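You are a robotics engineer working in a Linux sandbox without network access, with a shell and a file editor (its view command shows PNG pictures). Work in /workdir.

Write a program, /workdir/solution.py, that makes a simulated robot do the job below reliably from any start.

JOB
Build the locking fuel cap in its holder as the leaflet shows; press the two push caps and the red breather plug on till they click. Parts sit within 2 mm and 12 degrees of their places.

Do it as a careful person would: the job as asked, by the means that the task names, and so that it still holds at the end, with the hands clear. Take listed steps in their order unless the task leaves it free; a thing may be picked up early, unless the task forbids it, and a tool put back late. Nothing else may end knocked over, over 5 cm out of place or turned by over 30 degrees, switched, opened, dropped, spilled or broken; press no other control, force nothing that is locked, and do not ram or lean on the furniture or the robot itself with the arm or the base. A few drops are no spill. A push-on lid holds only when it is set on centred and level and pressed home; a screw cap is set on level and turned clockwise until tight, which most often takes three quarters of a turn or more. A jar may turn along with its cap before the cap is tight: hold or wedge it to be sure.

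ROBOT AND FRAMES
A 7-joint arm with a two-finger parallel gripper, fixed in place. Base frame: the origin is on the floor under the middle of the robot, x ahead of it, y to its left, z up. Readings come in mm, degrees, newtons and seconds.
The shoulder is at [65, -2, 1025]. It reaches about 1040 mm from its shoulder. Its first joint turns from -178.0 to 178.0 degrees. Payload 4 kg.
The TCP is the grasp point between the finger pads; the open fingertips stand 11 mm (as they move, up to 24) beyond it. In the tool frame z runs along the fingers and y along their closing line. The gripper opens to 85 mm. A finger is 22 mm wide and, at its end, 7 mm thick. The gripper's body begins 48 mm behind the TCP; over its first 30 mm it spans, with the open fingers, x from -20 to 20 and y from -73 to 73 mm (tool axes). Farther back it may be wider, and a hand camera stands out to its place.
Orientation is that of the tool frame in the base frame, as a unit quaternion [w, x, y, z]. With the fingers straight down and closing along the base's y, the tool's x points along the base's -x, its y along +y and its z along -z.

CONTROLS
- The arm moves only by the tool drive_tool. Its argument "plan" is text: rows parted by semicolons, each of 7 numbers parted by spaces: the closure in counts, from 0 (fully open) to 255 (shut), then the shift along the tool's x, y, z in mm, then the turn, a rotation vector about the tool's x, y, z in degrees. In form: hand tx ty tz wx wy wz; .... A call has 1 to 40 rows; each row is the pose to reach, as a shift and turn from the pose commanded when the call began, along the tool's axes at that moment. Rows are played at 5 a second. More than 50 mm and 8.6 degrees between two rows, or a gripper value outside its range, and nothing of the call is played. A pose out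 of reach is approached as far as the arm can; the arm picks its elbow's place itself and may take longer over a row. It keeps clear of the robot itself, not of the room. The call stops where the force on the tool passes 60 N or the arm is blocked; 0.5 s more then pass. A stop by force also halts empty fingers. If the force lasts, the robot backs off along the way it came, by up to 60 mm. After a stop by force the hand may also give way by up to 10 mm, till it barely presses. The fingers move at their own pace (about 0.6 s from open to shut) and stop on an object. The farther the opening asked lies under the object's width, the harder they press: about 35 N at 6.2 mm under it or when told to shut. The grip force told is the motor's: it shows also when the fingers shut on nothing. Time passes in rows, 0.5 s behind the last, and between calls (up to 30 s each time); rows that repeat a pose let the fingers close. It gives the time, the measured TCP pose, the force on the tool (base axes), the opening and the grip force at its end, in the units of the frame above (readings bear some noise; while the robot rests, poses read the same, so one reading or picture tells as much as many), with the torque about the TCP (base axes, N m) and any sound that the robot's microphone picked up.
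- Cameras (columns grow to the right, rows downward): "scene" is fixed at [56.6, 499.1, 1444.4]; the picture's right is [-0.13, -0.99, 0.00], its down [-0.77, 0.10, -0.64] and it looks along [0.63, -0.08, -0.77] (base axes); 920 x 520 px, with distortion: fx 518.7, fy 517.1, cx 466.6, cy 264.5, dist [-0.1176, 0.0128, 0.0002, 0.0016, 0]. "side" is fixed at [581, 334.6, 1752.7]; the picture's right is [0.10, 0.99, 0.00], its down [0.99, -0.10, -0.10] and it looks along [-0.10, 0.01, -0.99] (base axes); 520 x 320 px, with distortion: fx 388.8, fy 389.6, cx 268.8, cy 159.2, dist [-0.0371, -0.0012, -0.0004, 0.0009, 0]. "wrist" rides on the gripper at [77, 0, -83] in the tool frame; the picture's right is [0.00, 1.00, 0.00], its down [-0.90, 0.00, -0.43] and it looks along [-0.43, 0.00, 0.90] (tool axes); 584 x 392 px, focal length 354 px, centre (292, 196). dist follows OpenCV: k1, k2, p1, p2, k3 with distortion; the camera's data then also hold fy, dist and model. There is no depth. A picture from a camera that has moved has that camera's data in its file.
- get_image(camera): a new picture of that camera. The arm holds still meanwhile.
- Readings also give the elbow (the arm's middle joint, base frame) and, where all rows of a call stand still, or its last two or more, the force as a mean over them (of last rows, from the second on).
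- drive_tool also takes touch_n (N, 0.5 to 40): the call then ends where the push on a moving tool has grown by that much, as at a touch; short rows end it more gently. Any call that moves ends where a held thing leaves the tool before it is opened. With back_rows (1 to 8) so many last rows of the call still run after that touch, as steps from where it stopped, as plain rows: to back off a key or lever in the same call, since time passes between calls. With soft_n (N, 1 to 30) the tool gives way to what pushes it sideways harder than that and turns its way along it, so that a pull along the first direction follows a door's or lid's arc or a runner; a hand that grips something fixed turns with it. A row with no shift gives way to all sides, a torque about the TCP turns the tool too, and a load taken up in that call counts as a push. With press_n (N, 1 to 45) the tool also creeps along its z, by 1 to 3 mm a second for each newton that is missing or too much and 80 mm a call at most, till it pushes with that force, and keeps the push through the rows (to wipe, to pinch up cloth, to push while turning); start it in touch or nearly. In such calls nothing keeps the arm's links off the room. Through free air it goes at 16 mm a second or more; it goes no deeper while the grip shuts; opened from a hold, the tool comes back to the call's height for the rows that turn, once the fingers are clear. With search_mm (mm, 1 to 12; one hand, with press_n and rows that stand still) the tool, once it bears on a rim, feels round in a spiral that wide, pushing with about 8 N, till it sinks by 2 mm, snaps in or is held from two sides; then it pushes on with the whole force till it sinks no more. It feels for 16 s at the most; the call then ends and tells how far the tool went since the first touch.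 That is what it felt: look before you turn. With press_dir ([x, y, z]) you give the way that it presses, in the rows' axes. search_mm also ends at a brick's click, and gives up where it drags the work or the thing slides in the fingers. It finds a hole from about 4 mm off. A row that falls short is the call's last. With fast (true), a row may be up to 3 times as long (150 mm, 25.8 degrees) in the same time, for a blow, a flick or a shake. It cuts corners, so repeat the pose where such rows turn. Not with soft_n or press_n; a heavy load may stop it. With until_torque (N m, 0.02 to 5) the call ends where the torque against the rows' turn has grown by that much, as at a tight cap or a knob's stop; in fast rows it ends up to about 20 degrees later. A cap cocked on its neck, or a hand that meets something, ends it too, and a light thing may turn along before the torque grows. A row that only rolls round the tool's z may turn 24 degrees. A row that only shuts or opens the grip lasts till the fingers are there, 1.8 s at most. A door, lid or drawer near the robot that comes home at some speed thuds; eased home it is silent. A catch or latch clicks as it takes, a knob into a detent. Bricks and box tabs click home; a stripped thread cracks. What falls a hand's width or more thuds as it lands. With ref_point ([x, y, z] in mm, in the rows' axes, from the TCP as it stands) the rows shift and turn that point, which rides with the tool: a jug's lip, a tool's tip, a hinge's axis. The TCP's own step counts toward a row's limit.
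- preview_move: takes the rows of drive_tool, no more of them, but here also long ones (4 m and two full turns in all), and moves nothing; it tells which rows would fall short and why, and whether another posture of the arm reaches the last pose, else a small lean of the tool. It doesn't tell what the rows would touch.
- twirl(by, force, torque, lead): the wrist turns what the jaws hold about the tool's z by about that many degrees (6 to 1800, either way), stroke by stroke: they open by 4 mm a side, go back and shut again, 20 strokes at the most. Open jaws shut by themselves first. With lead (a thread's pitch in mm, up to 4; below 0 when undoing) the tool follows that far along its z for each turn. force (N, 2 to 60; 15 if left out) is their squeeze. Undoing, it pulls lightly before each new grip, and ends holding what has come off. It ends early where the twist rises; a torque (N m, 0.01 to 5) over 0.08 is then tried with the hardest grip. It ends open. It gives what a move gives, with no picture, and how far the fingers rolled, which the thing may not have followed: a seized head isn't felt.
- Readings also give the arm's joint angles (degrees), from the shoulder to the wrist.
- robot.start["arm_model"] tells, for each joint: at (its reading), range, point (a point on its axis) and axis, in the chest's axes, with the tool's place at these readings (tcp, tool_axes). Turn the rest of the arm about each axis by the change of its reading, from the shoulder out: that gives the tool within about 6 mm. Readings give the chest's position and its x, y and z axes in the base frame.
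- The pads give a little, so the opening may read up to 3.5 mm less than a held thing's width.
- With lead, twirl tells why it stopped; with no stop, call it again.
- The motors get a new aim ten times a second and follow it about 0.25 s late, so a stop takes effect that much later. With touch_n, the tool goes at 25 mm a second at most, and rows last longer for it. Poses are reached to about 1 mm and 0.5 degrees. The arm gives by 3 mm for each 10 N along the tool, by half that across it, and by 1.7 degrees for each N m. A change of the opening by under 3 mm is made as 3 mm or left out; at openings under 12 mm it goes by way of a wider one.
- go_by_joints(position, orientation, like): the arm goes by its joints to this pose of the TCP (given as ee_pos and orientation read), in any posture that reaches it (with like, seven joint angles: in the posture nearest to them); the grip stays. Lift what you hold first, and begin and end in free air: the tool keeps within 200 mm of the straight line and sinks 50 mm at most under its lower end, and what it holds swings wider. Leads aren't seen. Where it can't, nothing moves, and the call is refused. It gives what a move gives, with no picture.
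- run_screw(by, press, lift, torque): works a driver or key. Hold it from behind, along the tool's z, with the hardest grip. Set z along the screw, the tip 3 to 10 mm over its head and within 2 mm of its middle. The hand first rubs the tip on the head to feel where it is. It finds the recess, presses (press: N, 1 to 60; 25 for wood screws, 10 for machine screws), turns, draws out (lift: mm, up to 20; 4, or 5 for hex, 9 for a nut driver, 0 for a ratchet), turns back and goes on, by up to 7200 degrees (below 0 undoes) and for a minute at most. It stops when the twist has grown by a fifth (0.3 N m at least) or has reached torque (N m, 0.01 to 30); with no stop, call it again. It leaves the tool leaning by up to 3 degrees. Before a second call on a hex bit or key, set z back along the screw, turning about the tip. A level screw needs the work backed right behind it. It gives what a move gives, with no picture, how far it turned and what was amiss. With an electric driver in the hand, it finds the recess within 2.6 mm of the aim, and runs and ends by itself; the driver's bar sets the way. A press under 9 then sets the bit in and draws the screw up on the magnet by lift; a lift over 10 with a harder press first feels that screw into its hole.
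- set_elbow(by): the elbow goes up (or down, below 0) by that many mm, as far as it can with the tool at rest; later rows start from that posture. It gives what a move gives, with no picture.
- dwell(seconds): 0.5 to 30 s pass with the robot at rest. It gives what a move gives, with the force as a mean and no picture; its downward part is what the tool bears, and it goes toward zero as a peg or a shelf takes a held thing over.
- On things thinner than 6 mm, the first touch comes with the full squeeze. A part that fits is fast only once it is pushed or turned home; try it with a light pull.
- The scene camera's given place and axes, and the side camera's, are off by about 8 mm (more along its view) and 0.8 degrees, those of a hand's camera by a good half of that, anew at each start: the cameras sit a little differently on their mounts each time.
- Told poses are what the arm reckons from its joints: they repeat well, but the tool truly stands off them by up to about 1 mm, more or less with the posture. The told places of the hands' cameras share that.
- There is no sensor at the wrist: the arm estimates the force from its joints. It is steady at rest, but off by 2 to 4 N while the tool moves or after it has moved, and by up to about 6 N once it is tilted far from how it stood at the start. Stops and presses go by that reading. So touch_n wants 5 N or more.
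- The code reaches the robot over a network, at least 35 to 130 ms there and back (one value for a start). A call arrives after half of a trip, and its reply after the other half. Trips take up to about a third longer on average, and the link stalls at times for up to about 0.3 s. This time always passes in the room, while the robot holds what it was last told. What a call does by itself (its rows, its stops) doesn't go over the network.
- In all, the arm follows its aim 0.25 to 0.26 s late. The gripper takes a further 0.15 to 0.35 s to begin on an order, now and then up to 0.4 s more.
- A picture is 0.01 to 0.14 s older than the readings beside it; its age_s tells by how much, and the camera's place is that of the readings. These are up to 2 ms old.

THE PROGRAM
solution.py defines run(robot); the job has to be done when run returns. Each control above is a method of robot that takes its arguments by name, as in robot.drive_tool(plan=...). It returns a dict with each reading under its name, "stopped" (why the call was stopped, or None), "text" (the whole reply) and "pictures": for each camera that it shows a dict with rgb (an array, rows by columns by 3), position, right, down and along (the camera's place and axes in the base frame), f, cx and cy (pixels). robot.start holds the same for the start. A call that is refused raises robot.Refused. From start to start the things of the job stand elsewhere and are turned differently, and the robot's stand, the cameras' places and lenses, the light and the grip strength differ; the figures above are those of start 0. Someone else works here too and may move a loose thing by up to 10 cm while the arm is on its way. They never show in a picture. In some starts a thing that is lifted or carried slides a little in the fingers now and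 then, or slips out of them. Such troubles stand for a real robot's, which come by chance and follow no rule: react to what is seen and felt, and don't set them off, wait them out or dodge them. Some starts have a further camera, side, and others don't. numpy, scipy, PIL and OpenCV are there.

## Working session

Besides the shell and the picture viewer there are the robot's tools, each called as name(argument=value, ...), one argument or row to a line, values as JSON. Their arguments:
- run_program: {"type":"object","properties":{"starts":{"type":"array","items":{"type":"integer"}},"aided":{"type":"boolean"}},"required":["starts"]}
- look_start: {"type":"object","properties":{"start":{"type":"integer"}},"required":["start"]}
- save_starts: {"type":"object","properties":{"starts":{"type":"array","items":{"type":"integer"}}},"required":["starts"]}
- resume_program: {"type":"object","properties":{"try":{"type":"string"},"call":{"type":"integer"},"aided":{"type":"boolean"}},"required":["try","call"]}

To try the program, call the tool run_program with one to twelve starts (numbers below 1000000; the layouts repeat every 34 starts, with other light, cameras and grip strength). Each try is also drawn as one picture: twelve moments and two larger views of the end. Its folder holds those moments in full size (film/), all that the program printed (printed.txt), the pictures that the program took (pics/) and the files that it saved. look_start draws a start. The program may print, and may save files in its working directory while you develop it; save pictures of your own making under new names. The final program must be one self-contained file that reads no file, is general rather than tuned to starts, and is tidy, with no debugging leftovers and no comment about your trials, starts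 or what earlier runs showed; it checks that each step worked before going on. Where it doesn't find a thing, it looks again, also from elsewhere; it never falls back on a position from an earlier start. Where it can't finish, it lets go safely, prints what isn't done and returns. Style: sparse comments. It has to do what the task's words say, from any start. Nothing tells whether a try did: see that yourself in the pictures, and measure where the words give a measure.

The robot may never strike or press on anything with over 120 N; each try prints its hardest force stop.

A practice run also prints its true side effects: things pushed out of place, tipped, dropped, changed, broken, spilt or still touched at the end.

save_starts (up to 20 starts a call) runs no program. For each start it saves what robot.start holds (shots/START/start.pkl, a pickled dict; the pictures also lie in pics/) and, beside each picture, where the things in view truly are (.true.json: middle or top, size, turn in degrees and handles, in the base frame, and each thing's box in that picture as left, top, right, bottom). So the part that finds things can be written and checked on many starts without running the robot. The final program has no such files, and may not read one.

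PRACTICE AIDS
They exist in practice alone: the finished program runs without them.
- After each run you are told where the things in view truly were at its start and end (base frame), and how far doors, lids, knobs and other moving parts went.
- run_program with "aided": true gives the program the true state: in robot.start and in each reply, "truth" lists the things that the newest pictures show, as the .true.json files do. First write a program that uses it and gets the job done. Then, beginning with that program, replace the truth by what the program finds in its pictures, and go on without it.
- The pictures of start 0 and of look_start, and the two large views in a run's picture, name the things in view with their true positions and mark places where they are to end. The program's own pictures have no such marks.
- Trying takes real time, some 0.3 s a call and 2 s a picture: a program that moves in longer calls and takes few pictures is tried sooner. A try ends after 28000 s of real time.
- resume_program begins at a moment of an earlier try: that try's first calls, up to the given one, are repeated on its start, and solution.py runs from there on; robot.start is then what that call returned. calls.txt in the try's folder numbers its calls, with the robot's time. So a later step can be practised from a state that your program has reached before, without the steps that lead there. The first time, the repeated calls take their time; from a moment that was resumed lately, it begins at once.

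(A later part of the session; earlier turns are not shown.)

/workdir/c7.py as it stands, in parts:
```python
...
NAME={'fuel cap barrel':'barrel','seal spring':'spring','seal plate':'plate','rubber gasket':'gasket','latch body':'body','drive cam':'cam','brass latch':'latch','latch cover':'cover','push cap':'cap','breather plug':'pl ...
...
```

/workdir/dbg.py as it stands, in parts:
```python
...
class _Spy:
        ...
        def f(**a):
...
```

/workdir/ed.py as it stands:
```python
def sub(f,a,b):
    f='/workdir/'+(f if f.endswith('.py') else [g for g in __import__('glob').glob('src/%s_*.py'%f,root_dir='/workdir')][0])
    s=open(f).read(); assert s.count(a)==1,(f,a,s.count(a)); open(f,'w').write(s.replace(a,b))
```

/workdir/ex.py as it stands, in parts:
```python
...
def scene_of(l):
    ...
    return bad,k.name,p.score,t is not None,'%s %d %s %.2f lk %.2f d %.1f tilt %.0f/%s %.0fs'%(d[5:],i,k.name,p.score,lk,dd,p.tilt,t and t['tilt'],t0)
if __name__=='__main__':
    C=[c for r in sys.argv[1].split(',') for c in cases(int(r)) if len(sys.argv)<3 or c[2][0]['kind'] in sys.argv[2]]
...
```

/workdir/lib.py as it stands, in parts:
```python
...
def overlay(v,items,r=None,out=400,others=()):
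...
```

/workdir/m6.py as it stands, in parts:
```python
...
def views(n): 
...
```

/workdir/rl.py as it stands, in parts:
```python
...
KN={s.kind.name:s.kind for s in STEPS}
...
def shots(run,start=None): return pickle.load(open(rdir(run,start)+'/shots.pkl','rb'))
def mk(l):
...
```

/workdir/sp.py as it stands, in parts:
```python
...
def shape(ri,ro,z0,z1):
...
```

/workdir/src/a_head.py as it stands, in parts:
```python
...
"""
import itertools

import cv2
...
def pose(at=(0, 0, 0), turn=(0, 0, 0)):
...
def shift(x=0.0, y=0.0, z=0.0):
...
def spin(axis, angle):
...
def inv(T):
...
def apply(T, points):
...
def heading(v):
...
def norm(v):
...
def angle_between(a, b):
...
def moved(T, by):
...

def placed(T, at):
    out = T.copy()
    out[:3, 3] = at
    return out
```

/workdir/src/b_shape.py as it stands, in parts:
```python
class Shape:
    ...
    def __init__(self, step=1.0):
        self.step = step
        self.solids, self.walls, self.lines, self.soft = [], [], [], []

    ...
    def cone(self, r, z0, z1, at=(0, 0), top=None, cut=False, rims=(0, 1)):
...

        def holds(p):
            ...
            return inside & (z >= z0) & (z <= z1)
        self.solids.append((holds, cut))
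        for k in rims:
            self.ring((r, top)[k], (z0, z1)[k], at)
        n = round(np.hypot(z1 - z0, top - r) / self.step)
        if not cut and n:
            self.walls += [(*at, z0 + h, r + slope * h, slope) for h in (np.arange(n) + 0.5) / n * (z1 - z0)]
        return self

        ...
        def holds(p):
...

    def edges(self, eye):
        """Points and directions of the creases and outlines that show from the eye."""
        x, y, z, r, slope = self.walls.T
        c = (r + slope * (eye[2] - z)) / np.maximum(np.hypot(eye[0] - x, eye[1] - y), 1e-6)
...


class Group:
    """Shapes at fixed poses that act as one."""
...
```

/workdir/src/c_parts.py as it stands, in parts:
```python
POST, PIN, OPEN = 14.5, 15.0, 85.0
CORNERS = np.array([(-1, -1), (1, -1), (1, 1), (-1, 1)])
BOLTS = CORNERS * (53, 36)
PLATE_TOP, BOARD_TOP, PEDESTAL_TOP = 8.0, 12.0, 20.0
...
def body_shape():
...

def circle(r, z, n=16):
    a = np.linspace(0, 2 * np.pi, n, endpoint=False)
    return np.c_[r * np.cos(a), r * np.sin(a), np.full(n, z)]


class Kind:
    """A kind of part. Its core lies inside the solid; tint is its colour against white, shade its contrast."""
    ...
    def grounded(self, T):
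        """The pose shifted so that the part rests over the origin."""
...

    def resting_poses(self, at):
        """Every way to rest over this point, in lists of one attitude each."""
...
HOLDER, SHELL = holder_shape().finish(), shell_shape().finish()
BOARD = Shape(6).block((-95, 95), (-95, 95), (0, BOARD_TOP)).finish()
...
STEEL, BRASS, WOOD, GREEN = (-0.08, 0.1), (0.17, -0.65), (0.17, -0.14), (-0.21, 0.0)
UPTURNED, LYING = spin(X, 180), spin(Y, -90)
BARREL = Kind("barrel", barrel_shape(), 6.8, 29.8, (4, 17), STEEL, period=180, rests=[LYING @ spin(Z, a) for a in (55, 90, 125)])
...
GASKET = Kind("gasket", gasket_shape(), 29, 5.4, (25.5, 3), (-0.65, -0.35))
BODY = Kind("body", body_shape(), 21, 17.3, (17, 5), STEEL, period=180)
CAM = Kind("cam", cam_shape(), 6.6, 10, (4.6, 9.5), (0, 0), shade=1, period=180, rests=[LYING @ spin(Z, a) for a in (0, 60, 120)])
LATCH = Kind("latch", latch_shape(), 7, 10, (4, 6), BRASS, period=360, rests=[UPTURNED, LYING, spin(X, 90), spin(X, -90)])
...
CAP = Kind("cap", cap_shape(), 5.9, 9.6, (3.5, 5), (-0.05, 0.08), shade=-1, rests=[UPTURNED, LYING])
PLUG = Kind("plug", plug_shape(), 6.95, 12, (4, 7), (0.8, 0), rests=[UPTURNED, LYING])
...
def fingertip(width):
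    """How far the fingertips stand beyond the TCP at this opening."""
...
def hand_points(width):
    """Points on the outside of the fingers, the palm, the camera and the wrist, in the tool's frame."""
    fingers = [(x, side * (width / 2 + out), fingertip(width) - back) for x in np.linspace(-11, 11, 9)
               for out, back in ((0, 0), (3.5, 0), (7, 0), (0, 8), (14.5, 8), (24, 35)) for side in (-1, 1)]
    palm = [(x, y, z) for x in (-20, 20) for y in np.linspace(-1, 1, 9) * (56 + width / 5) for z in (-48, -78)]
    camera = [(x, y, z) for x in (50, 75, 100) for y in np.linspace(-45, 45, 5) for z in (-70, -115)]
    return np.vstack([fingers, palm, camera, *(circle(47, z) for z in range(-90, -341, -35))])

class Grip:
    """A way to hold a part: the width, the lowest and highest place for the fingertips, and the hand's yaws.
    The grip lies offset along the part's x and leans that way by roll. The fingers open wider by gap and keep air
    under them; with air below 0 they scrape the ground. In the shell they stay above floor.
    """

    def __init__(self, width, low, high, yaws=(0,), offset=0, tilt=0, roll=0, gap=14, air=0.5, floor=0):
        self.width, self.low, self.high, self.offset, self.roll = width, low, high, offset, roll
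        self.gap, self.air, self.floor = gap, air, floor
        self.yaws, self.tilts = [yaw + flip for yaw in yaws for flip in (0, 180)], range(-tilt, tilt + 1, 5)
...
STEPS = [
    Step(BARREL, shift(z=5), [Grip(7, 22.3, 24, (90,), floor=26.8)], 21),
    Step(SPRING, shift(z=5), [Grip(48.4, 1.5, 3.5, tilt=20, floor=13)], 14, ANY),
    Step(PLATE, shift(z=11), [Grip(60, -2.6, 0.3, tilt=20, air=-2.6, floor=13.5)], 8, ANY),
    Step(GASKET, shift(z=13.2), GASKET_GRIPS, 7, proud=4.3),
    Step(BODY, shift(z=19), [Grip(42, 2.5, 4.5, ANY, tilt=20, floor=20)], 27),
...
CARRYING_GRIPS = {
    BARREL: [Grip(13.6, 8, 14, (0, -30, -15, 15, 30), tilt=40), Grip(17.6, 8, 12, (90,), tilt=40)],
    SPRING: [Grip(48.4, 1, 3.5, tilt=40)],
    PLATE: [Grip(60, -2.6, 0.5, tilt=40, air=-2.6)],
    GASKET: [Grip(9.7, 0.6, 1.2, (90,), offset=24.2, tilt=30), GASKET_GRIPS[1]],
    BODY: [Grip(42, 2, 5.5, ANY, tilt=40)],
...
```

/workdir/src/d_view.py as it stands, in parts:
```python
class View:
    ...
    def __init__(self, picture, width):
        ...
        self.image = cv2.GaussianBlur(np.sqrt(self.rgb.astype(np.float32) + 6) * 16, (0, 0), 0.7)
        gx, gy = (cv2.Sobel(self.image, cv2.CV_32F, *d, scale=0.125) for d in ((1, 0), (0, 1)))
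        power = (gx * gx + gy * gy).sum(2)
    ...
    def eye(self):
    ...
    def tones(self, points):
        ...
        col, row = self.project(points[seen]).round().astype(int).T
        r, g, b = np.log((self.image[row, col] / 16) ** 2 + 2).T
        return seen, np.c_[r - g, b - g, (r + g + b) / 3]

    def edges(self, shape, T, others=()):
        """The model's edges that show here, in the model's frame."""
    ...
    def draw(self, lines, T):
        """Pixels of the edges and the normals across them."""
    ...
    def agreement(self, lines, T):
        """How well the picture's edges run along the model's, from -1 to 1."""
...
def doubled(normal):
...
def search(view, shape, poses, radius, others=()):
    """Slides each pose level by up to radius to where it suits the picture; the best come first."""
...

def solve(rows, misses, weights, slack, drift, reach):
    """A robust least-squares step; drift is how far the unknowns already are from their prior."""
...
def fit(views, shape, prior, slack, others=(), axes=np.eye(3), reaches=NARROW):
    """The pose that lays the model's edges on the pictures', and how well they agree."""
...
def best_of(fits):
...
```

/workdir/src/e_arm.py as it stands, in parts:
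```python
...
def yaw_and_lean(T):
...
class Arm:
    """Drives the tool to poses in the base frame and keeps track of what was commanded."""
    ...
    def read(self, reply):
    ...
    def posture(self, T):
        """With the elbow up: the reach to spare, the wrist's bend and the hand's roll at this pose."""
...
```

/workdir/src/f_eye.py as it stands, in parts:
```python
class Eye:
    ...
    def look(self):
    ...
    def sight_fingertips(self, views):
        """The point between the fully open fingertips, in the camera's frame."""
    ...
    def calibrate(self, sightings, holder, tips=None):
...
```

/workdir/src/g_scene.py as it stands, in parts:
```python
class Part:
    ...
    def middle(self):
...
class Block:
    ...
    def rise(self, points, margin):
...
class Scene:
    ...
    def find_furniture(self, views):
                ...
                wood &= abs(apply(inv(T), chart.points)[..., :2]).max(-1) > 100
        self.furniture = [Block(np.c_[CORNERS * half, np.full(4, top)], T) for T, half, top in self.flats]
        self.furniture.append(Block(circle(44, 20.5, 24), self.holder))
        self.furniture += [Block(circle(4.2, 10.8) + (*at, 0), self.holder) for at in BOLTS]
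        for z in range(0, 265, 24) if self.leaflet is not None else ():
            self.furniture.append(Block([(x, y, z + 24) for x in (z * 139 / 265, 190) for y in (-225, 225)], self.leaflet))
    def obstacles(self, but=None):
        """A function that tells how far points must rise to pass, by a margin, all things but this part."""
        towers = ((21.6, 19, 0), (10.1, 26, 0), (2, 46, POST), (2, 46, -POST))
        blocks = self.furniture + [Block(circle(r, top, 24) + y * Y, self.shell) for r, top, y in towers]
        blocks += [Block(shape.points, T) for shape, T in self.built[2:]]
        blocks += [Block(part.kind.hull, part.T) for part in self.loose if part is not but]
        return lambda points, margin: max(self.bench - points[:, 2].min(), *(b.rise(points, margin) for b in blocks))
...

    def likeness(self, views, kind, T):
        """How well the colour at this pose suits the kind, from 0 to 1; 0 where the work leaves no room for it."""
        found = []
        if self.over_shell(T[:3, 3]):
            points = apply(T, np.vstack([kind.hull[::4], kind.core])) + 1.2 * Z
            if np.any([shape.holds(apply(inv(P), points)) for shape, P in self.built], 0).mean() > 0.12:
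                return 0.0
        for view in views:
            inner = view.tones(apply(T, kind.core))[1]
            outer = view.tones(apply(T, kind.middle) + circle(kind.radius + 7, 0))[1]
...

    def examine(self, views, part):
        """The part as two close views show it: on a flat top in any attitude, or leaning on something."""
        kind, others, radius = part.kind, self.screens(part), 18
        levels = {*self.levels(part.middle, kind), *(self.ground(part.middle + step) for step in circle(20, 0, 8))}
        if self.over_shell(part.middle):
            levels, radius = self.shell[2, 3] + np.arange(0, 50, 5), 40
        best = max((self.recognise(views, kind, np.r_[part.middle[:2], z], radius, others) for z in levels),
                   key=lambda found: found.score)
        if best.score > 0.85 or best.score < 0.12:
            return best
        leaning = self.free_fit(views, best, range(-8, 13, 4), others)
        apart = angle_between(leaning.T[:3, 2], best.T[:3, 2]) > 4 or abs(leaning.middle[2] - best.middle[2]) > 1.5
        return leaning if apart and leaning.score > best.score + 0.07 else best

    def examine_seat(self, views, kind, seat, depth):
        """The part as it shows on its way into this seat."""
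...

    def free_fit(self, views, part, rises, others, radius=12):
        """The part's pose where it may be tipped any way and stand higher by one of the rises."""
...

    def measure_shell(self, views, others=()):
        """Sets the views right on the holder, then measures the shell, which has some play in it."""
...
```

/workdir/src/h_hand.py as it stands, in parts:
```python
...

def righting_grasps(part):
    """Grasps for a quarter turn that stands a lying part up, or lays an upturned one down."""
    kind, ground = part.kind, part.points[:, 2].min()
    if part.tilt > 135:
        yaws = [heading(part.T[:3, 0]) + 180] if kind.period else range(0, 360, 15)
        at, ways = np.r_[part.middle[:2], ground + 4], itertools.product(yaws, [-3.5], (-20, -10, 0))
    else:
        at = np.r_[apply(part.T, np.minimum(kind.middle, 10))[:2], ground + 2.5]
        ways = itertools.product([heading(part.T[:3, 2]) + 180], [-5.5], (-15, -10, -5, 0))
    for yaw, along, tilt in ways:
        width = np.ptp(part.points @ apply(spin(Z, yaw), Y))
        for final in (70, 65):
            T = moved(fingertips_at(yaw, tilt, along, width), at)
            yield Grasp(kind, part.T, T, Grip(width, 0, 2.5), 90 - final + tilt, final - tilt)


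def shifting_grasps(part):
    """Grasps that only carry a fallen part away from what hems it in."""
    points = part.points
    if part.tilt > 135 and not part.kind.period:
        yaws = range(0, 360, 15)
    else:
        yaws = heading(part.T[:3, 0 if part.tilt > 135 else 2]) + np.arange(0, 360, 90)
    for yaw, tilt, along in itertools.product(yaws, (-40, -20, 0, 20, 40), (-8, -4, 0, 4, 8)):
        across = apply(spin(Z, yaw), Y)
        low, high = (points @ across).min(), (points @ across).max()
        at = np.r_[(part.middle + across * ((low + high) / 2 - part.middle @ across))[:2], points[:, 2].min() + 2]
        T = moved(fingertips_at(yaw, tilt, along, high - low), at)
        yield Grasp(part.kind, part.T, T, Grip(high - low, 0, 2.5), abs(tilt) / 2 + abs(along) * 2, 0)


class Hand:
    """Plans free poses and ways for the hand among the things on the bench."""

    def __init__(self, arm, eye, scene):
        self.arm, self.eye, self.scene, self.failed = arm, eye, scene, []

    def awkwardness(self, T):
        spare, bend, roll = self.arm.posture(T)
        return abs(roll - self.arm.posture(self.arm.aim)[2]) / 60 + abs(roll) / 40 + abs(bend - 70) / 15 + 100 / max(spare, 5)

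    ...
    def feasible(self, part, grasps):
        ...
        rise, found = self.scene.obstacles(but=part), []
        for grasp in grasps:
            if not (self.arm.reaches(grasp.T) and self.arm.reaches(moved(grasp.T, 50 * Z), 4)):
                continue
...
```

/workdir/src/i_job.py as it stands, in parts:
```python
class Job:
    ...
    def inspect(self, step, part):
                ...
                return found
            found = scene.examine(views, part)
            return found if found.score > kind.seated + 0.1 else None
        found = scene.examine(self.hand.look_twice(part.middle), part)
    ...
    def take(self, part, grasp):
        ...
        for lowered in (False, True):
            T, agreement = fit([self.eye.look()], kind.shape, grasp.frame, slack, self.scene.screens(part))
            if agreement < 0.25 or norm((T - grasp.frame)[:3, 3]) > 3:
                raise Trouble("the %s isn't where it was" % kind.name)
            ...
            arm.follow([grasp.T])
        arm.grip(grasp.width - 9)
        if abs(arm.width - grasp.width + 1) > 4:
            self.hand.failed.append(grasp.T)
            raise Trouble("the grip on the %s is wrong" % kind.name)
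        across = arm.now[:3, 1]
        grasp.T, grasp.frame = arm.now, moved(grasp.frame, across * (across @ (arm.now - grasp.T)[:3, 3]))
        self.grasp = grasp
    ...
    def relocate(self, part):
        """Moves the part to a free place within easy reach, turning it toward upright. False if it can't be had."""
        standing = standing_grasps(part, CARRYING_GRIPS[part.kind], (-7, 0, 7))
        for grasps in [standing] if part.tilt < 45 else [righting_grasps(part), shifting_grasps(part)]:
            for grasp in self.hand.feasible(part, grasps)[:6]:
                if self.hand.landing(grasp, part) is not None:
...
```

```bash
cd /workdir && python - <<'E'
from ed import sub
sub('i',"""        close = []
        for distance""","""        for distance""")
sub('i',"""                close.append(eye.look())
                holder = sight(close[-1], 16, 2, 16)""","""                holder = sight(eye.look(), 16, 2, 16)""")
sub('i',"""        holder, _ = eye.calibrate(sightings, holder, eye.sight_fingertips(close))
        chart()
        self.scene.measure_shell([view for view, _ in sightings[-4:]])""","""        views = [view for view, _ in sightings]
        holder = eye.calibrate(sightings, holder, eye.sight_fingertips(views))
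        chart()
        self.scene.measure_shell(views[-4:])""")
sub('i',"return eye.calibrate(sightings, holder)[0] if sightings else holder","return eye.calibrate(sightings, holder) if sightings else holder")
sub('f',"return pose(best.x[6:9], Z * best.x[9]), best.fun.std()","return pose(best.x[6:9], Z * best.x[9])")
sub('f',"Gives the holder and the scatter.","Gives the holder's pose.")
sub('i',"for force in (18, 30, 42, 45):","for force in (16, 23, 30, 37, 44, 45):")
E
cat > rs.py <<'E'
# real scene of a logged run at a picture index
from rl import *
class R: pass
def real(run,st,i):
    L=shots(run,st); idx=[k for k,l in enumerate(L) if l['tag']=='set_up']; fin=L[idx[-1]+1]; fault=inv(mk(fin).told)@fin['cam']
    V=[mk(L[k]) for k in idx if abs(L[k]['along'][2])>.995]
    for v in V: v.cam=v.told@fault
    S=Scene(fin['holder'],V[-5:]); S.find_furniture(V[-5:]); l=L[i]; S.shell=l['shell']
    S.assembly=[(sh,T) for sh,T in zip([SHELL]+[s.kind.shape for s in STEPS],l['assembly'])]
    r=R(); f='shots/%d/start.pkl'%st; r.start=pickle.load(open(f if glob.glob(f) else 'shots/0/start.pkl','rb')); a=Arm(r)
    a.aim=a.now=l['tool']; a.reply=dict(a.reply); a.reply['joint angles']=[0]*6+[a.posture(a.aim)[2]]
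    return L,S,Hand(a,None,S)
E
cat > q.py <<'E'
from rs import *
L,S,H=real(41,16,103); V=[mk(L[102]),mk(L[103])]
p=S.examine(V,Part(CAP,pose((834,214,740)))); S.loose.append(p); print(p.score,p.middle,p.T[:3,2],H.arm.base,H.arm.upper,H.arm.fore,H.arm.hand)
print('board',apply(inv(S.flats[1][0]),p.middle),apply(inv(S.flats[2][0]),p.middle),'leaflet',apply(inv(S.leaflet),p.middle))
for g in shifting_grasps(p):
    y,lean=yaw_and_lean(g.T); post=np.array(H.arm.posture(g.T)); pts=apply(g.T,np.vstack([hand_points(g.width),hand_points(g.width+6)]))
    r=np.array([max(b.rise(pts,1) for b in bs) for bs in (S.furniture[1:3],S.furniture[8:])])
    if r[0]<4: print('%.0f'%y,lean,post,r,'%.1f'%(S.bench-pts[:,2].min()))
E
python q.py
```

```text
0.8163828395415865 [833.25 213.8  746.11] [ 0.69  0.72 -0.  ] [  59.9    0.  1024.7] 420.778183845123 314.3593326115832 309.4999999999998
board [99.22 -4.85  5.9 ] [ 181.38 -394.5     5.89] leaflet [ -61.25 -117.22    5.9 ]
46 [ 14.48 -13.79   0.  ] [  21.29   60.79 -139.83] [3.51 -inf] -1.0
46 [ 0. -0.  0.] [ -75.7    93.61 -149.35] [-62.1  -inf] -2.0
46 [-14.48  13.79   0.  ] [-174.11  109.5  -151.23] [-92.79 -18.41] 4.5
46 [-28.97  27.59   0.  ] [-263.37  124.08 -150.07] [-121.22  126.7 ] 10.2
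-134 [-28.97  27.59   0.  ] [-263.37  124.08   29.93] [  -inf 200.87] 10.2
-134 [-14.48  13.79   0.  ] [-174.11  109.5    28.77] [  -inf 114.51] 4.5
-134 [-0.  0.  0.] [-75.7   93.61  30.65] [-62.1  23.9] -2.0
-134 [ 14.48 -13.79   0.  ] [21.29 60.79 40.17] [  3.51 -79.36] -1.0
```

```bash
cd /workdir && cp -r src src_v42 && python - <<'E'
from ed import sub
# helpers
sub('c','''def circle(r, z, n=16):
    a = np.linspace(0, 2 * np.pi, n, endpoint=False)
    return np.c_[r * np.cos(a), r * np.sin(a), np.full(n, z)]


''','')
sub('a','''def placed(T, at):
    out = T.copy()
    out[:3, 3] = at
    return out
''','''def placed(T, at):
    out = T.copy()
    out[:3, 3] = at
    return out


def circle(r, z, n=16):
    a = np.linspace(0, 2 * np.pi, n, endpoint=False)
    return np.c_[r * np.cos(a), r * np.sin(a), np.full(n, z)]
''')
sub('a','import itertools\n','import copy\nimport itertools\n')
# lumps
sub('b',"self.solids, self.walls, self.lines, self.soft = [], [], [], []","self.solids, self.lumps, self.walls, self.lines, self.soft = [], [], [], [], []")
sub('b','''        if not cut and n:
            self.walls += [(*at, z0 + h, r + slope * h, slope) for h in (np.arange(n) + 0.5) / n * (z1 - z0)]
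''','''        if not cut:
            self.lumps.append(circle(max(r, top), z1, 24) + (*at, 0))
            self.walls += [(*at, z0 + h, r + slope * h, slope) for h in (np.arange(n) + 0.5) / max(n, 1) * (z1 - z0)]
''')
sub('b','''        self.solids.append((holds, cut))
        for a, b in sides if edges else ():''','''        self.solids.append((holds, cut))
        if not cut:
            self.lumps.append([(x, y, z) for x, z in outline for y in (y0, y1)])
        for a, b in sides if edges else ():''')
sub('g','''        self.furniture = [Block(np.c_[CORNERS * half, np.full(4, top)], T) for T, half, top in self.flats]
        self.furniture.append(Block(circle(44, 20.5, 24), self.holder))
        self.furniture += [Block(circle(4.2, 10.8) + (*at, 0), self.holder) for at in BOLTS]
''','''        self.furniture = [Block(BOARD.lumps[0], T) for T, _, _ in self.flats[1:]]
''')
sub('g','''        towers = ((21.6, 19, 0), (10.1, 26, 0), (2, 46, POST), (2, 46, -POST))
        blocks = self.furniture + [Block(circle(r, top, 24) + y * Y, self.shell) for r, top, y in towers]
        blocks += [Block(shape.points, T) for shape, T in self.built[2:]]
''','''        blocks = self.furniture + [Block(lump, T) for shape, T in self.built for lump in shape.lumps]
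''')
sub('c','''               for out, back in ((0, 0), (3.5, 0), (7, 0), (0, 8), (14.5, 8), (24, 35)) for side in (-1, 1)]
''','''               for out, back in ((0, 0), (3.5, 0), (7, 0), (14.5, 8), (24, 35)) for side in (-1, 1)]
    flanks = [(x, side * (width / 2 + out), fingertip(width) - back) for x in (-11, 11)
              for out in (0, 3.5, 7) for back in range(3, 37, 3) for side in (-1, 1)]
''')
sub('c',"np.vstack([fingers, palm,","np.vstack([fingers, flanks, palm,")
# view
sub('d','''        gx, gy = (cv2''','''        r, g, b = np.moveaxis(np.log((self.image / 16) ** 2 + 2), 2, 0)
        self.tone = np.dstack([r - g, b - g, (r + g + b) / 3])
        gx, gy = (cv2''')
sub('d','''        r, g, b = np.log((self.image[row, col] / 16) ** 2 + 2).T
        return seen, np.c_[r - g, b - g, (r + g + b) / 3]
''','''        return seen, self.tone[row, col].astype(float)

    def focused(self, kind, white, known):
        """A copy in which the edges of known things don't count, nor much those away from the kind's colour."""
        expected, view = np.zeros_like(self.grain), copy.copy(self)
        uv, normal = self.draw(self.edges(Group(known), np.eye(4)), np.eye(4))
        for pixel, way in zip(uv.round().astype(int).tolist(), doubled(normal).tolist()):
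            cv2.circle(expected, pixel, 2, way, -1)
        tone = self.tone - np.r_[white, 0]
        tone[..., 2] -= cv2.GaussianBlur(tone[..., 2], (0, 0), 25)
        weight = 0.3 + 0.7 * cv2.dilate(cv2.blur(kind.likeness(tone), (3, 3)), np.ones((9, 9)))
        novel = self.grain - expected * np.maximum((self.grain * expected).sum(2), 0)[..., None]
        view.grain = (novel * weight[..., None]).astype(np.float32)
        return view
''')
sub('b','''    def edges(self, eye):
        found = []
        for k, (shape, T)''','''    def edges(self, eye):
        found = [np.zeros((0, 6))]
        for k, (shape, T)''')
sub('d','''def solve(rows,''','''def search_twice(views, shape, poses, radius, others, keep=40):
    """Searches in the first view, then slides the best poses along its sight till they suit the second."""
    found = []
    for score, T in search(views[0], shape, poses, radius, others)[:keep]:
        lines, way = views[1].edges(shape, T, others), T[:3, 3] - views[0].eye
        depths = (moved(T, way / norm(way) * by) for by in np.arange(-12, 12, 0.8))
        found.append(best_of((P, score + views[1].agreement(lines, P)) for P in depths))
    return [T for T, _ in sorted(found, key=lambda item: -item[1])]


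def solve(rows,''')
# scene
s=open('src/g_scene.py').read()
a=s.index('    def examine(self, views, part):'); b=s.index('    def examine_seat(')
s=s[:a]+'''    def examine(self, views, part):
        """The part as two close views show it: on a flat top in any attitude, or leaning on something."""
        kind, others = part.kind, self.screens(part)
        levels = {*self.levels(part.middle, kind), *(self.ground(part.middle + step) for step in circle(20, 0, 8))}
        best = max((self.recognise(views, kind, np.r_[part.middle[:2], z], 18, others) for z in levels),
                   key=lambda found: found.score)
        if best.score > 0.8 or best.score < 0.1:
            return best
        leaning = self.hunt(views, kind, best.middle, 12, 10, others)
        turned = angle_between(leaning.T[:3, 2], best.T[:3, 2])
        apart = turned > 4 or abs(leaning.middle[2] - best.middle[2]) > 1.5
        return leaning if apart and leaning.score > best.score + 0.07 else best

'''+s[b:]
a=s.index('    def free_fit('); b=s.index('    def measure_shell(')
s=s[:a]+'''    def hunt(self, views, kind, at, radius, height, others):
        """The part within radius of this point and height of its level, where it may be tipped any way."""
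        rng, centre = np.random.default_rng(0), shift(*kind.middle)
        focused = [view.focused(kind, self.white, others) for view in views]
        poses = [pose(at + Z * rng.uniform(-height, height), (*rng.normal(0, 18 if kind.large else 28, 2), 0))
                 @ spin(Z, rng.uniform(0, 360)) @ placed(rest, 0) @ inv(centre)
                 for rest in kind.rests * ((200 + 15 * int(radius)) // len(kind.rests))]
        for spread in (14, 9, 6, 4):
            best = search_twice(focused, kind.shape, poses, radius, others)[:10]
            radius, poses = 4, best + [T @ centre @ pose(turn=rng.normal(0, spread, 3)) @ spin(Z, yaw) @ inv(centre)
                                       for T in best for yaw in np.r_[np.zeros(8), rng.uniform(0, 360, 6)]]
        slack = (2, 2, 2, 5, 5, 5 if kind.period else 0.01)
        fits = [fit(views, kind.shape, T, slack, others, T[:3, :3]) for T in best]
        return max((Part(kind, T, agreement * self.likeness(views, kind, T)) for T, agreement in fits),
                   key=lambda fitted: fitted.score, default=Part(kind, pose(at)))

'''+s[b:]
open('src/g_scene.py','w').write(s)
sub('i','''            found = scene.examine(views, part)
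            return found if found.score > kind.seated + 0.1 else None''','''            found = scene.hunt(views, kind, apply(scene.shell, 24 * Z), 42 + kind.radius, 20, scene.screens(part))
            return found if found.score > 0.4 else None''')
sub('c','''BODY = Kind("body", body_shape(), 21, 17.3, (17, 5), STEEL, period=180)''','''BODY = Kind("body", body_shape(), 21, 17.3, (17, 5), STEEL, period=180, rests=[UPTURNED])''')
E
cat > hu.py <<'E'
# offline hunt test: hu.py run:start:idx[:kind] ...   (idx = second view)
from rs import *
from ex import scene_of
from c7 import NAME
from multiprocessing import Pool
def one(c):
    run,st,i=c.split(':')[:3]; i=int(i); L=shots(run,st); ls=L[i-1:i+1]; V=[mk(l) for l in ls]; S=scene_of(ls[0]); k=KN[c.split(':')[3] if c.count(':')>2 else ls[0]['kind']]
    for t in {t['name']:t for l in L for t in l['truth'] or [] if 'board' in t['name']}.values(): S.flats.append((pose((*t['centre'][:2],S.bench),Z*t['yaw']),(95,95),BOARD_TOP))
    v,w=V; A=np.c_[v.cam[:3,2],-w.cam[:3,2]]; at=v.eye+v.cam[:3,2]*np.linalg.lstsq(A,w.eye-v.eye,rcond=None)[0][0]; part=Part(k,pose(at-k.middle)); t0=time.time()
    if S.over_shell(at): S.measure_shell(V); p=S.hunt(V,k,apply(S.shell,24*Z),42+k.radius,20,S.screens(part))
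    else: p=S.examine(V,part)
    t0=time.time()-t0; o=S.screens(p); F=[x.focused(k,S.white,o) for x in V]; nov=np.mean([f.agreement(f.edges(k.shape,p.T,o),p.T) for f in F])
    tr=[t for l in ls for t in l['truth'] if NAME.get(t['name'])==k.name]; t=min(tr,key=lambda t:norm(t['centre']-p.middle)) if tr else None
    txt='%s %s %.2f nov %.2f lk %.2f d %s tilt %.0f/%s at %s %.0fs'%(c,k.name,p.score,nov,S.likeness(V,k,p.T),t and (t['centre']-p.middle).round(1),p.tilt,t and t['tilt'],t and apply(inv(S.shell),t['centre']).round(),t0)
    return txt,[overlay(x,[(k.shape,p.T)],out=256,others=o) for x in V]
if __name__=='__main__':
    with Pool(2) as P: R=P.map(one,sys.argv[1:],1)
    print('\n'.join(r[0] for r in R)); sheet([im for r in R for im in r[1]],6,'a',[c for c in sys.argv[1:] for _ in (0,1)])
E
grep -n "examine -> plug" runs/042_start26/log.txt | cut -c1-150 | head -2; grep -n "examine -> plate" runs/042_start26/log.txt | cut -c1-150; python hu.py 42:25:68 42:25:77 40:16:66 40:16:75 40:13:67 40:13:63 40:16:19 40:15:65 42:26:39
```

```text
522: 432   669    examine -> plug 0.58 at [696.02  77.3  763.49] yaw -115 tilt 147 TRUE d[1.3 0.9 0.5] yaw 101.0 tilt 38 foot 748.0 pic 131
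534: 447   692    examine -> plug 0.00 at [671.41  49.6  749.82] yaw 0 tilt 0 TRUE d[33.6 20.4  3.2] yaw 114.0 tilt 90 foot 752.0 pic 135
90:  97   158    examine -> plate 0.97 at [469.71 414.54 757.82] yaw -0 tilt 0 TRUE d[-0.7  0.5  2. ] yaw -55.0 tilt 0 foot 760.0 pic 34
111: 113   180    examine -> plate 0.00 at [521.67 251.84 745.83] yaw 0 tilt 0 TRUE d[-16.7  72.2   0. ] yaw -18.0 tilt 11 foot 738.0 pic 39
114: 123   197    examine -> plate 0.92 at [504.48 323.98 743.86] yaw 0 tilt 11 TRUE d[ 0.6 -0.2  2. ] yaw -18.0 tilt 11 foot 738.0 pic 43
42:25:68 cam 0.57 nov 0.47 lk 0.94 d [0.7 0.2 0.9] tilt 42/58 at [ 7. -0. 34.] 9s
42:25:77 cam 0.58 nov 0.49 lk 0.92 d [0.6 0.2 0.9] tilt 41/58 at [ 6. -0. 34.] 9s
40:16:66 gasket 0.66 nov 0.62 lk 1.00 d [ 0.   0.3 -0.2] tilt 20/20 at [-42. -12.  14.] 22s
40:16:75 gasket 0.66 nov 0.62 lk 1.00 d [-0.   0.3 -0.3] tilt 20/20 at [-42. -12.  14.] 22s
40:13:67 body 0.84 nov 0.83 lk 1.00 d [ 0.6 -0.7  0.2] tilt 180/180 at [-38. 107.   1.] 1s
40:13:63 body 0.00 nov 0.28 lk 0.00 d [31.2 90.9  2.3] tilt 142/180 at [-38. 107.   1.] 19s
40:16:19 barrel 0.00 nov 0.45 lk 0.00 d [  43.4 -105.6   11.2] tilt 103/90 at [127. -43.  11.] 10s
40:15:65 cam 0.00 nov 0.60 lk 0.00 d [ 8.  10.2  1.7] tilt 91/74 at [-5. 35. 19.] 9s
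42:26:39 plate 0.91 nov 0.90 lk 1.00 d [ 0.9 -0.1  2.2] tilt 11/11 at [-62.  39.   1.] 19s
```

View /workdir/pics/a.png

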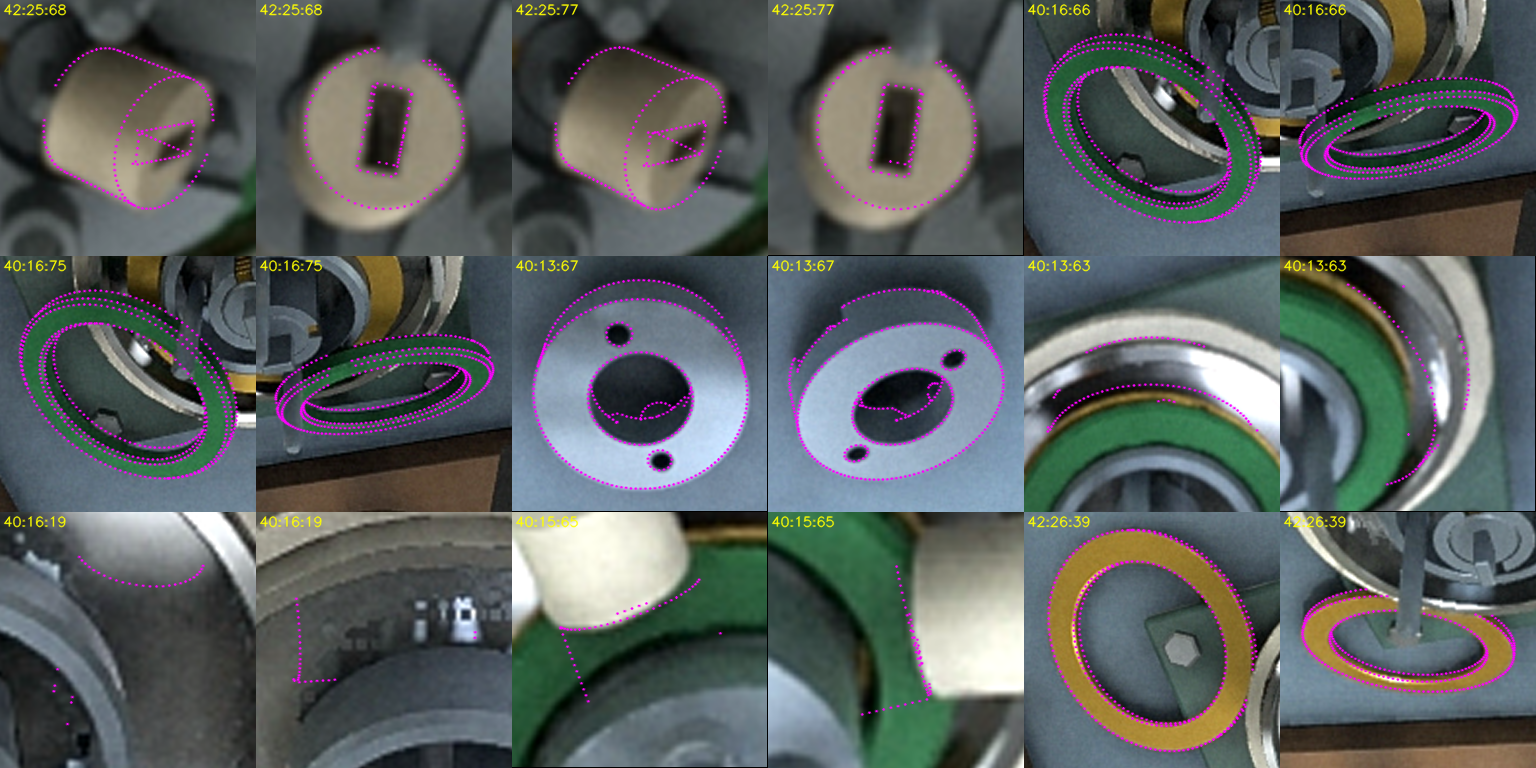

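```bash
cd /workdir && python - <<'E'
from ed import sub
sub('d','''def search_twice(views, shape, poses, radius, others, keep=40):''','''def search_twice(views, shape, poses, radius):''')
sub('d','''search(views[0], shape, poses, radius, others)[:keep]:
        lines, way = views[1].edges(shape, T, others), T''','''search(views[0], shape, poses, radius)[:60]:
        lines, way = views[1].edges(shape, T), T''')
sub('g',"best = search_twice(focused, kind.shape, poses, radius, others)[:10]","best = [T for T in search_twice(focused, kind.shape, poses, radius) if self.has_room(kind, T, 0.25)][:10]")
sub('g','''        if self.over_shell(T[:3, 3]):
            points = apply(T, np.vstack([kind.hull[::4], kind.core])) + 1.2 * Z
            if np.any([shape.holds(apply(inv(P), points)) for shape, P in self.built], 0).mean() > 0.12:
                return 0.0
        for view in views:
''','''        for view in views if self.has_room(kind, T, 0.12) else ():
''')
sub('g','''    def likeness(self, views, kind, T):
        """How well the colour at this pose suits the kind, from 0 to 1; 0 where the work leaves no room for it."""
''','''    def has_room(self, kind, T, share):
        """Whether at most this share of the part would be inside the work or the bench."""
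        points = apply(T, np.vstack([kind.hull[::4], kind.core])) + 1.2 * Z
        work = self.built if norm((T - self.shell)[:3, 3]) < 70 else []
        return np.any([points[:, 2] < self.bench, *(shape.holds(apply(inv(P), points)) for shape, P in work)], 0).mean() <= share

    def likeness(self, views, kind, T):
        """How well the colour at this pose suits the kind, from 0 to 1; 0 where there is no room for it."""
''')
E
python hu.py 42:25:68 42:25:77 40:16:66 40:13:63 40:16:19 40:15:65 40:15:74 42:26:131 40:14:18 
```

```text
42:25:68 cam 0.66 nov 0.56 lk 0.93 d [ 0.3 -0.9 -1.1] tilt 59/58 at [ 7. -0. 34.] 9s
42:25:77 cam 0.63 nov 0.56 lk 0.89 d [ 0.3 -0.8 -1. ] tilt 59/58 at [ 6. -0. 34.] 9s
40:16:66 gasket 0.66 nov 0.62 lk 1.00 d [ 0.   0.3 -0.2] tilt 20/20 at [-42. -12.  14.] 19s
40:13:63 body 0.14 nov 0.16 lk 0.44 d [ 35.   87.2 -46.2] tilt 150/180 at [-38. 107.   1.] 16s
40:16:19 barrel 0.30 nov 0.34 lk 1.00 d [  67.8 -140.8  -13.7] tilt 140/90 at [127. -43.  11.] 9s
40:15:65 cam 0.52 nov 0.44 lk 0.99 d [-0.5  2.6  0.2] tilt 98/74 at [-5. 35. 19.] 9s
40:15:74 cam 0.46 nov 0.46 lk 0.97 d [2.6 0.4 3.4] tilt 91/74 at [-5. 35. 19.] 9s
42:26:131 plug 0.77 nov 0.77 lk 1.00 d [0.5 0.2 1.7] tilt 36/38 at [249.   0.  13.] 3s
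40:14:18 barrel 0.38 nov 0.27 lk 1.00 d [-61.7  54.2 -18.7] tilt 137/90 at [-31. -55.  -1.] 9s
```

View /workdir/pics/a.png

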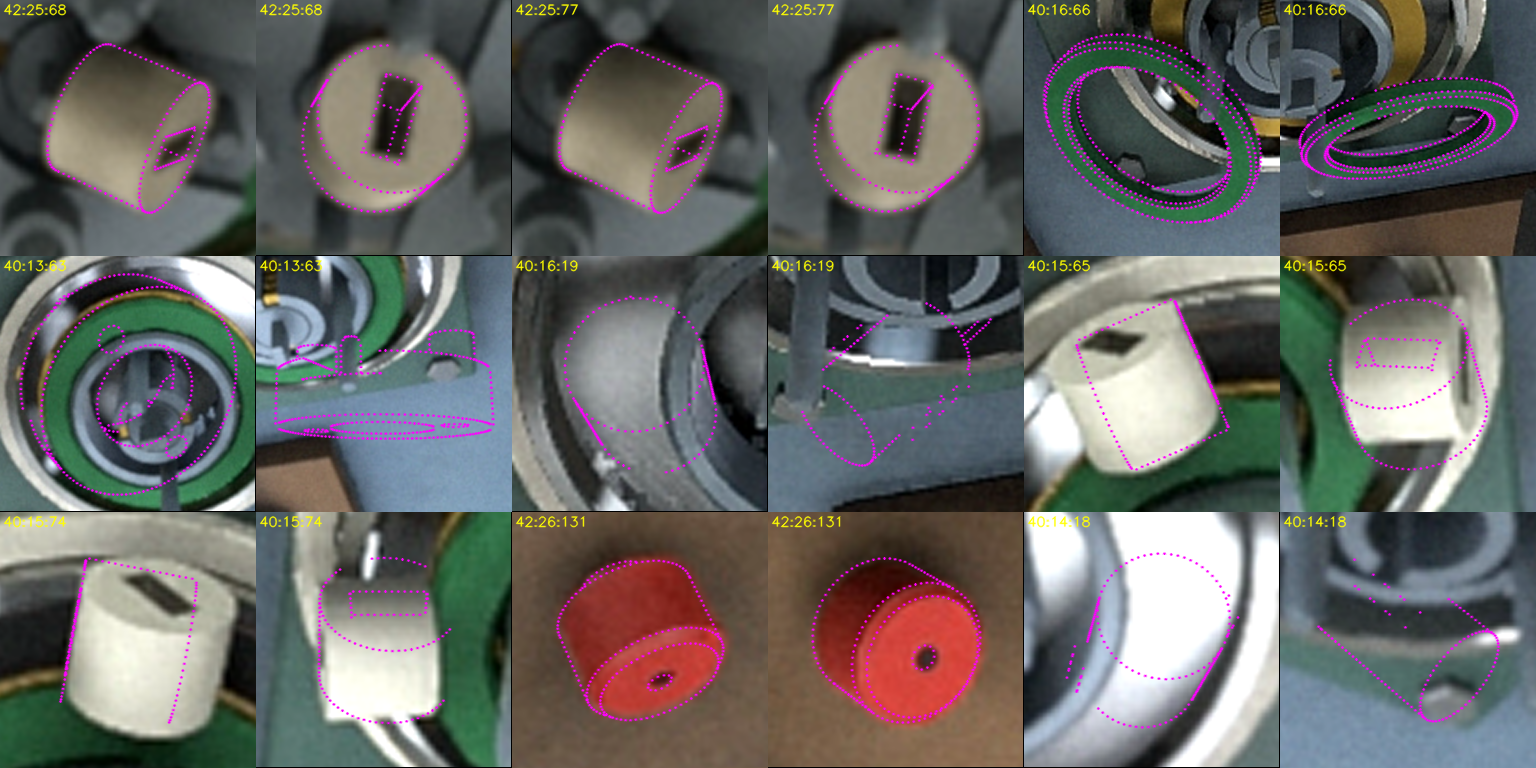

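```bash
cd /workdir && python - <<'E'
from ed import sub
sub('d',"(P, score + views[1].agreement(lines, P))","(P, score * views[1].agreement(lines, P))")
s=open('src/g_scene.py').read()
a=s.index('    def hunt('); b=s.index('    def measure_shell(')
s=s[:a]+'''    def hunt(self, views, kind, at, radius, height, others):
        """The part within radius of this point and height of its level, where it may be tipped any way."""
        rng, centre, best = np.random.default_rng(0), shift(*kind.middle), []
        focused = [view.focused(kind, self.white, others) for view in views]
        places = at + Z * rng.uniform(-height, height, (200 + 10 * int(radius), 1))
        for spread in (0, 14, 9, 6, 4):
            poses = best + [T @ centre @ pose(turn=rng.normal(0, spread, 3)) @ spin(Z, yaw) @ inv(centre)
                            for T in best for yaw in np.r_[np.zeros(7), rng.uniform(0, 360, 3)]]
            poses += [kind.random_pose(place, rng) for place in places]
            best = [T for T in search_twice(focused, kind.shape, poses, radius) if self.has_room(kind, T, 0.25)][:10]
            radius, places = 5, [apply(T, kind.middle) for T in best] * 2 * spread
        found = [Part(kind, pose(at))]
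        for T in best:
            T, _ = fit(views, kind.shape, T, (2, 2, 2, 5, 5, 5 if kind.period else 0.01), others, T[:3, :3])
            first, second = (max(view.agreement(view.edges(kind.shape, T, others), T), 0) for view in views)
            found.append(Part(kind, T, np.sqrt(first * second) * self.likeness(views, kind, T)))
        return max(found, key=lambda part: part.score)

'''.replace("for spread in (0, 14, 9, 6, 4):","for spread, fresh in ((0, 30), (14, 15), (9, 8), (6, 0), (4, 0)):").replace("* 2 * spread","* fresh")+s[b:]
open('src/g_scene.py','w').write(s)
sub('c','''    def resting_poses(self, at):''','''    def random_pose(self, middle, rng):
        """A pose with the middle at this point, tipped by chance from one of the ways to rest."""
        rest, tip = self.rests[rng.integers(len(self.rests))], rng.normal(0, 18 if self.large else 28, 2)
        return pose(middle, (*tip, 0)) @ spin(Z, rng.uniform(0, 360)) @ placed(rest, 0) @ shift(*-self.middle)

    def resting_poses(self, at):''')
E
python hu.py 42:25:68 42:25:77 40:16:66 40:13:63 40:16:19 40:15:65 40:15:74 42:26:131 40:14:18 
```

```text
42:25:68 cam 0.67 nov 0.56 lk 0.94 d [ 0.3 -0.9 -1.1] tilt 59/58 at [ 7. -0. 34.] 8s
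42:25:77 cam 0.62 nov 0.55 lk 0.89 d [ 0.3 -0.8 -1. ] tilt 59/58 at [ 6. -0. 34.] 9s
40:16:66 gasket 0.66 nov 0.62 lk 1.00 d [ 0.   0.3 -0.2] tilt 20/20 at [-42. -12.  14.] 17s
40:13:63 body 0.00 nov 0.02 lk 0.96 d [ 49.8 102.4 -31.8] tilt 0/180 at [-38. 107.   1.] 15s
40:16:19 barrel 0.19 nov 0.35 lk 0.82 d [  65.3 -145.   -15.4] tilt 150/90 at [127. -43.  11.] 9s
40:15:65 cam 0.76 nov 0.62 lk 0.97 d [ 0.6  1.  -0.1] tilt 106/74 at [-5. 35. 19.] 9s
40:15:74 cam 0.70 nov 0.61 lk 0.95 d [ 0.5  1.1 -0.1] tilt 74/74 at [-5. 35. 19.] 8s
42:26:131 plug 0.77 nov 0.77 lk 1.00 d [0.4 0.2 1.7] tilt 36/38 at [249.   0.  13.] 4s
40:14:18 barrel 0.32 nov 0.25 lk 0.98 d [-67.1  -2.2 -19.1] tilt 128/90 at [-31. -55.  -1.] 9s
```

```bash
cd /workdir && python - <<'E'
from ed import sub
s=open('src/h_hand.py').read()
a=s.index('def righting_grasps('); b=s.index('class Hand:')
s=s[:a]+'''def righting_grasps(part):
    """Grasps for a swing that stands a lying part up, lays an upturned one down, or tips a large one over."""
    kind, ground, finals = part.kind, part.points[:, 2].min(), (70, 65)
    if part.tilt < 135:
        at = np.r_[apply(part.T, np.minimum(kind.middle, 10))[:2], max(ground + 2.5, part.middle[2] - 6)]
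        ways = itertools.product([heading(part.T[:3, 2]) + 180], [-5.5], (-15, -10, -5, 0))
    elif kind.large:
        at, finals = np.r_[part.middle[:2], ground + 9], (76, 72)
        ways = itertools.product(range(0, 360, 15), [3], [-40])
    else:
        at = np.r_[part.middle[:2], ground + 4]
        ways = itertools.product([heading(part.T[:3, 0]) + 180] if kind.period else range(0, 360, 15), [-3.5], (-20, -10, 0))
    for (yaw, along, tilt), final in itertools.product(ways, finals):
        width = np.ptp(part.points @ apply(spin(Z, yaw), Y))
        T = moved(fingertips_at(yaw, tilt, along, width), at)
        yield Grasp(kind, part.T, T, Grip(width, 0, 2.5), 90 - final + tilt, final - tilt)


def shifting_grasps(part):
    """Grasps that only carry a part away from what hems it in. Taken askew, it turns in the fingers."""
    kind, axes, points = part.kind, part.T[:3, :3], part.points
    heights = kind.core[:1, 2] if kind.large else min(kind.height, 21) * np.array([0.5, 0.25, 0.75])
    first = heading(axes[:, 0 if abs(axes[2, 2]) > 0.9 else 2])
    for yaw, roll in itertools.product(first + np.arange(0, 360, 15), (0, -12, 12, -25, 25)):
        frame = spin(Z, yaw) @ spin(X, roll)
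        span, (x, y, z) = points @ frame[:3, 1], abs(frame[:3, 1] @ axes)
        skew = np.degrees(np.arccos(min(max(y if kind is LATCH else np.hypot(x, y), z * (not kind.large)), 1)))
        if kind.large and skew > 13:
            continue
        grip = Grip(np.ptp(span), 0, 2, least=None if kind.large else min(kind.height, 2 * kind.radius))
        for height in heights[:3 if skew < 13 and z < 0.5 else 1]:
            at = apply(part.T, (kind.middle[0], 0, height))
            at += frame[:3, 1] * (span.min() + grip.width / 2 - at @ frame[:3, 1])
            for tilt, along in itertools.product((0, -15, 15, -30, 30, -45, 45), (0, -4, 4, -8, 8)):
                T = placed(frame, at) @ fingertips_at(0, tilt, along, grip.width) @ shift(z=4)
                cost = skew + abs(roll) + abs(tilt) / 3 + abs(along) * (2 + skew / 8) + abs(height - heights[0])
                yield Grasp(kind, part.T, T, grip, cost, 0)


'''+s[b:]
open('src/h_hand.py','w').write(s)
sub('c',"gap=14, air=0.5, floor=0):","gap=14, air=0.5, floor=0, least=None):")
sub('c',"self.gap, self.air, self.floor = gap, air, floor","self.gap, self.air, self.floor, self.least = gap, air, floor, least or width")
sub('c',"with air below 0 they scrape the ground. In the shell they stay above floor.","with air below 0 they scrape the ground. In the shell they stay above floor. A part that may turn\n    in the grip gets as narrow as least.")
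sub('h','''        for grasp in grasps:
            if not (self.arm''','''        for grasp in sorted(grasps, key=lambda grasp: grasp.cost):
            if sum(other.cost < grasp.cost for other in found) >= 8:
                break
            if not (self.arm''')
sub('i','''        arm.grip(grasp.width - 9)
        if abs(arm.width - grasp.width + 1) > 4:''','''        arm.grip(grasp.grip.least - 9)
        if not grasp.grip.least - 5 < arm.width < grasp.width + 3:''')
sub('i','''        across = arm.now[:3, 1]
''','''        across, grasp.width = arm.now[:3, 1], np.clip(arm.width, grasp.grip.least, grasp.width)
''')
sub('i','''            T, agreement = fit([self.eye.look()], kind.shape, grasp.frame, slack, self.scene.screens(part))
            if agreement < 0.25 or norm((T - grasp.frame)[:3, 3]) > 3:''','''            view, others = self.eye.look(), self.scene.screens(part)
            starts = [grasp.frame] + [T for _, T in search(view, kind.shape, [grasp.frame], 2, others)]
            T, agreement = best_of(fit([view], kind.shape, T, slack, others) for T in starts)
            if agreement < 0.25 or norm((T - grasp.frame)[:3, 3]) > 3.5:''')
sub('i','''        standing = standing_grasps(part, CARRYING_GRIPS[part.kind], (-7, 0, 7))
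        for grasps in [standing] if part.tilt < 45 else [righting_grasps(part), shifting_grasps(part)]:
''','''        standing = standing_grasps(part, CARRYING_GRIPS[part.kind], (-7, 0, 7))
        for grasps in (standing if part.tilt < (70 if part.kind.large else 45) else righting_grasps(part), shifting_grasps(part)):
''')
E
cat > mc.py <<'E'
# Monte-Carlo: lying parts touching boards / holder: which grasp family works
from rs import *
from multiprocessing import Pool
import collections
cv2.setNumThreads(1)
def plan(S,H,p):
    st=standing_grasps(p,CARRYING_GRIPS[p.kind],(-7,0,7))
    for n,G in (('main',st if p.tilt<(70 if p.kind.large else 45) else righting_grasps(p)),('shift',shifting_grasps(p))):
        for g in H.feasible(p,G)[:6]:
            if H.landing(g,p) is not None: return n,g
    return 'NONE',None
def one(a):
    run,st,n=a; L,S,H=real(run,st,20); rng=np.random.default_rng(st); out=[]
    while len(out)<n:
        k=[BARREL,CAM,LATCH,CAP,PLUG,BODY][rng.integers(6)]; F,half,top=S.flats[rng.integers(len(S.flats))]
        T=k.grounded(spin(Z,rng.uniform(0,360))@k.rests[rng.integers(len(k.rests))]); ax=rng.integers(2); sg=rng.choice((-1,1))
        P=apply(T,k.hull); at=np.zeros(3); at[ax]=sg*(half[ax]+(-sg*P[:,ax]).max()+.1); at[1-ax]=rng.uniform(-1,1)*half[1-ax]
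        p=Part(k,F@moved(T,at)); 
        if S.obstacles()(p.points,-.3)>0.5 or S.inside(p.middle)<15: continue
        t0=time.time(); S.loose=[p]; nme,g=plan(S,H,p); S.loose=[]
        out.append((nme,k.name,round(p.tilt),'out %.0f'%norm((p.middle-H.arm.base)[:2]),'cost %.0f'%(g.cost if g else 0),'%.0fs'%(time.time()-t0),st))
    return out
if __name__=='__main__':
    L,S,H=real(41,16,103); p=S.examine([mk(L[102]),mk(L[103])],Part(CAP,pose((834,214,740)))); S.loose.append(p); n,g=plan(S,H,p); print(n,g and (g.cost,yaw_and_lean(g.T),g.opening,g.give))
    L,S,H=real(42,25,68); p=S.hunt([mk(L[67]),mk(L[68])],CAM,apply(S.shell,24*Z),48,20,S.built); S.loose.append(p); n,g=plan(S,H,p); print(n,g and (g.cost,yaw_and_lean(g.T),g.opening,g.give))
    with Pool(2) as P: R=sum(P.map(one,[(41,16,25),(41,14,25),(41,19,25),(42,24,25)],1),[])
    print(collections.Counter(r[0] for r in R)); print(*[r for r in R if r[0]=='NONE' or r[1]=='body' and r[2]>90],sep='\n'); print(sorted(int(r[4][5:]) for r in R if r[0]=='shift'), max(int(r[5][:-1]) for r in R))
E
time python mc.py
```

```text
shift (np.float64(76.7524017208124), (np.float64(-133.60157157672194), array([ 21.72, -20.69,   0.  ])), np.float64(17.780447376652035), np.float64(0.8231194479336637))
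NONE None
Still running in the background as job /tmp/bash_jobs.1000/2ea2c92c8eee (pid 9285).
```

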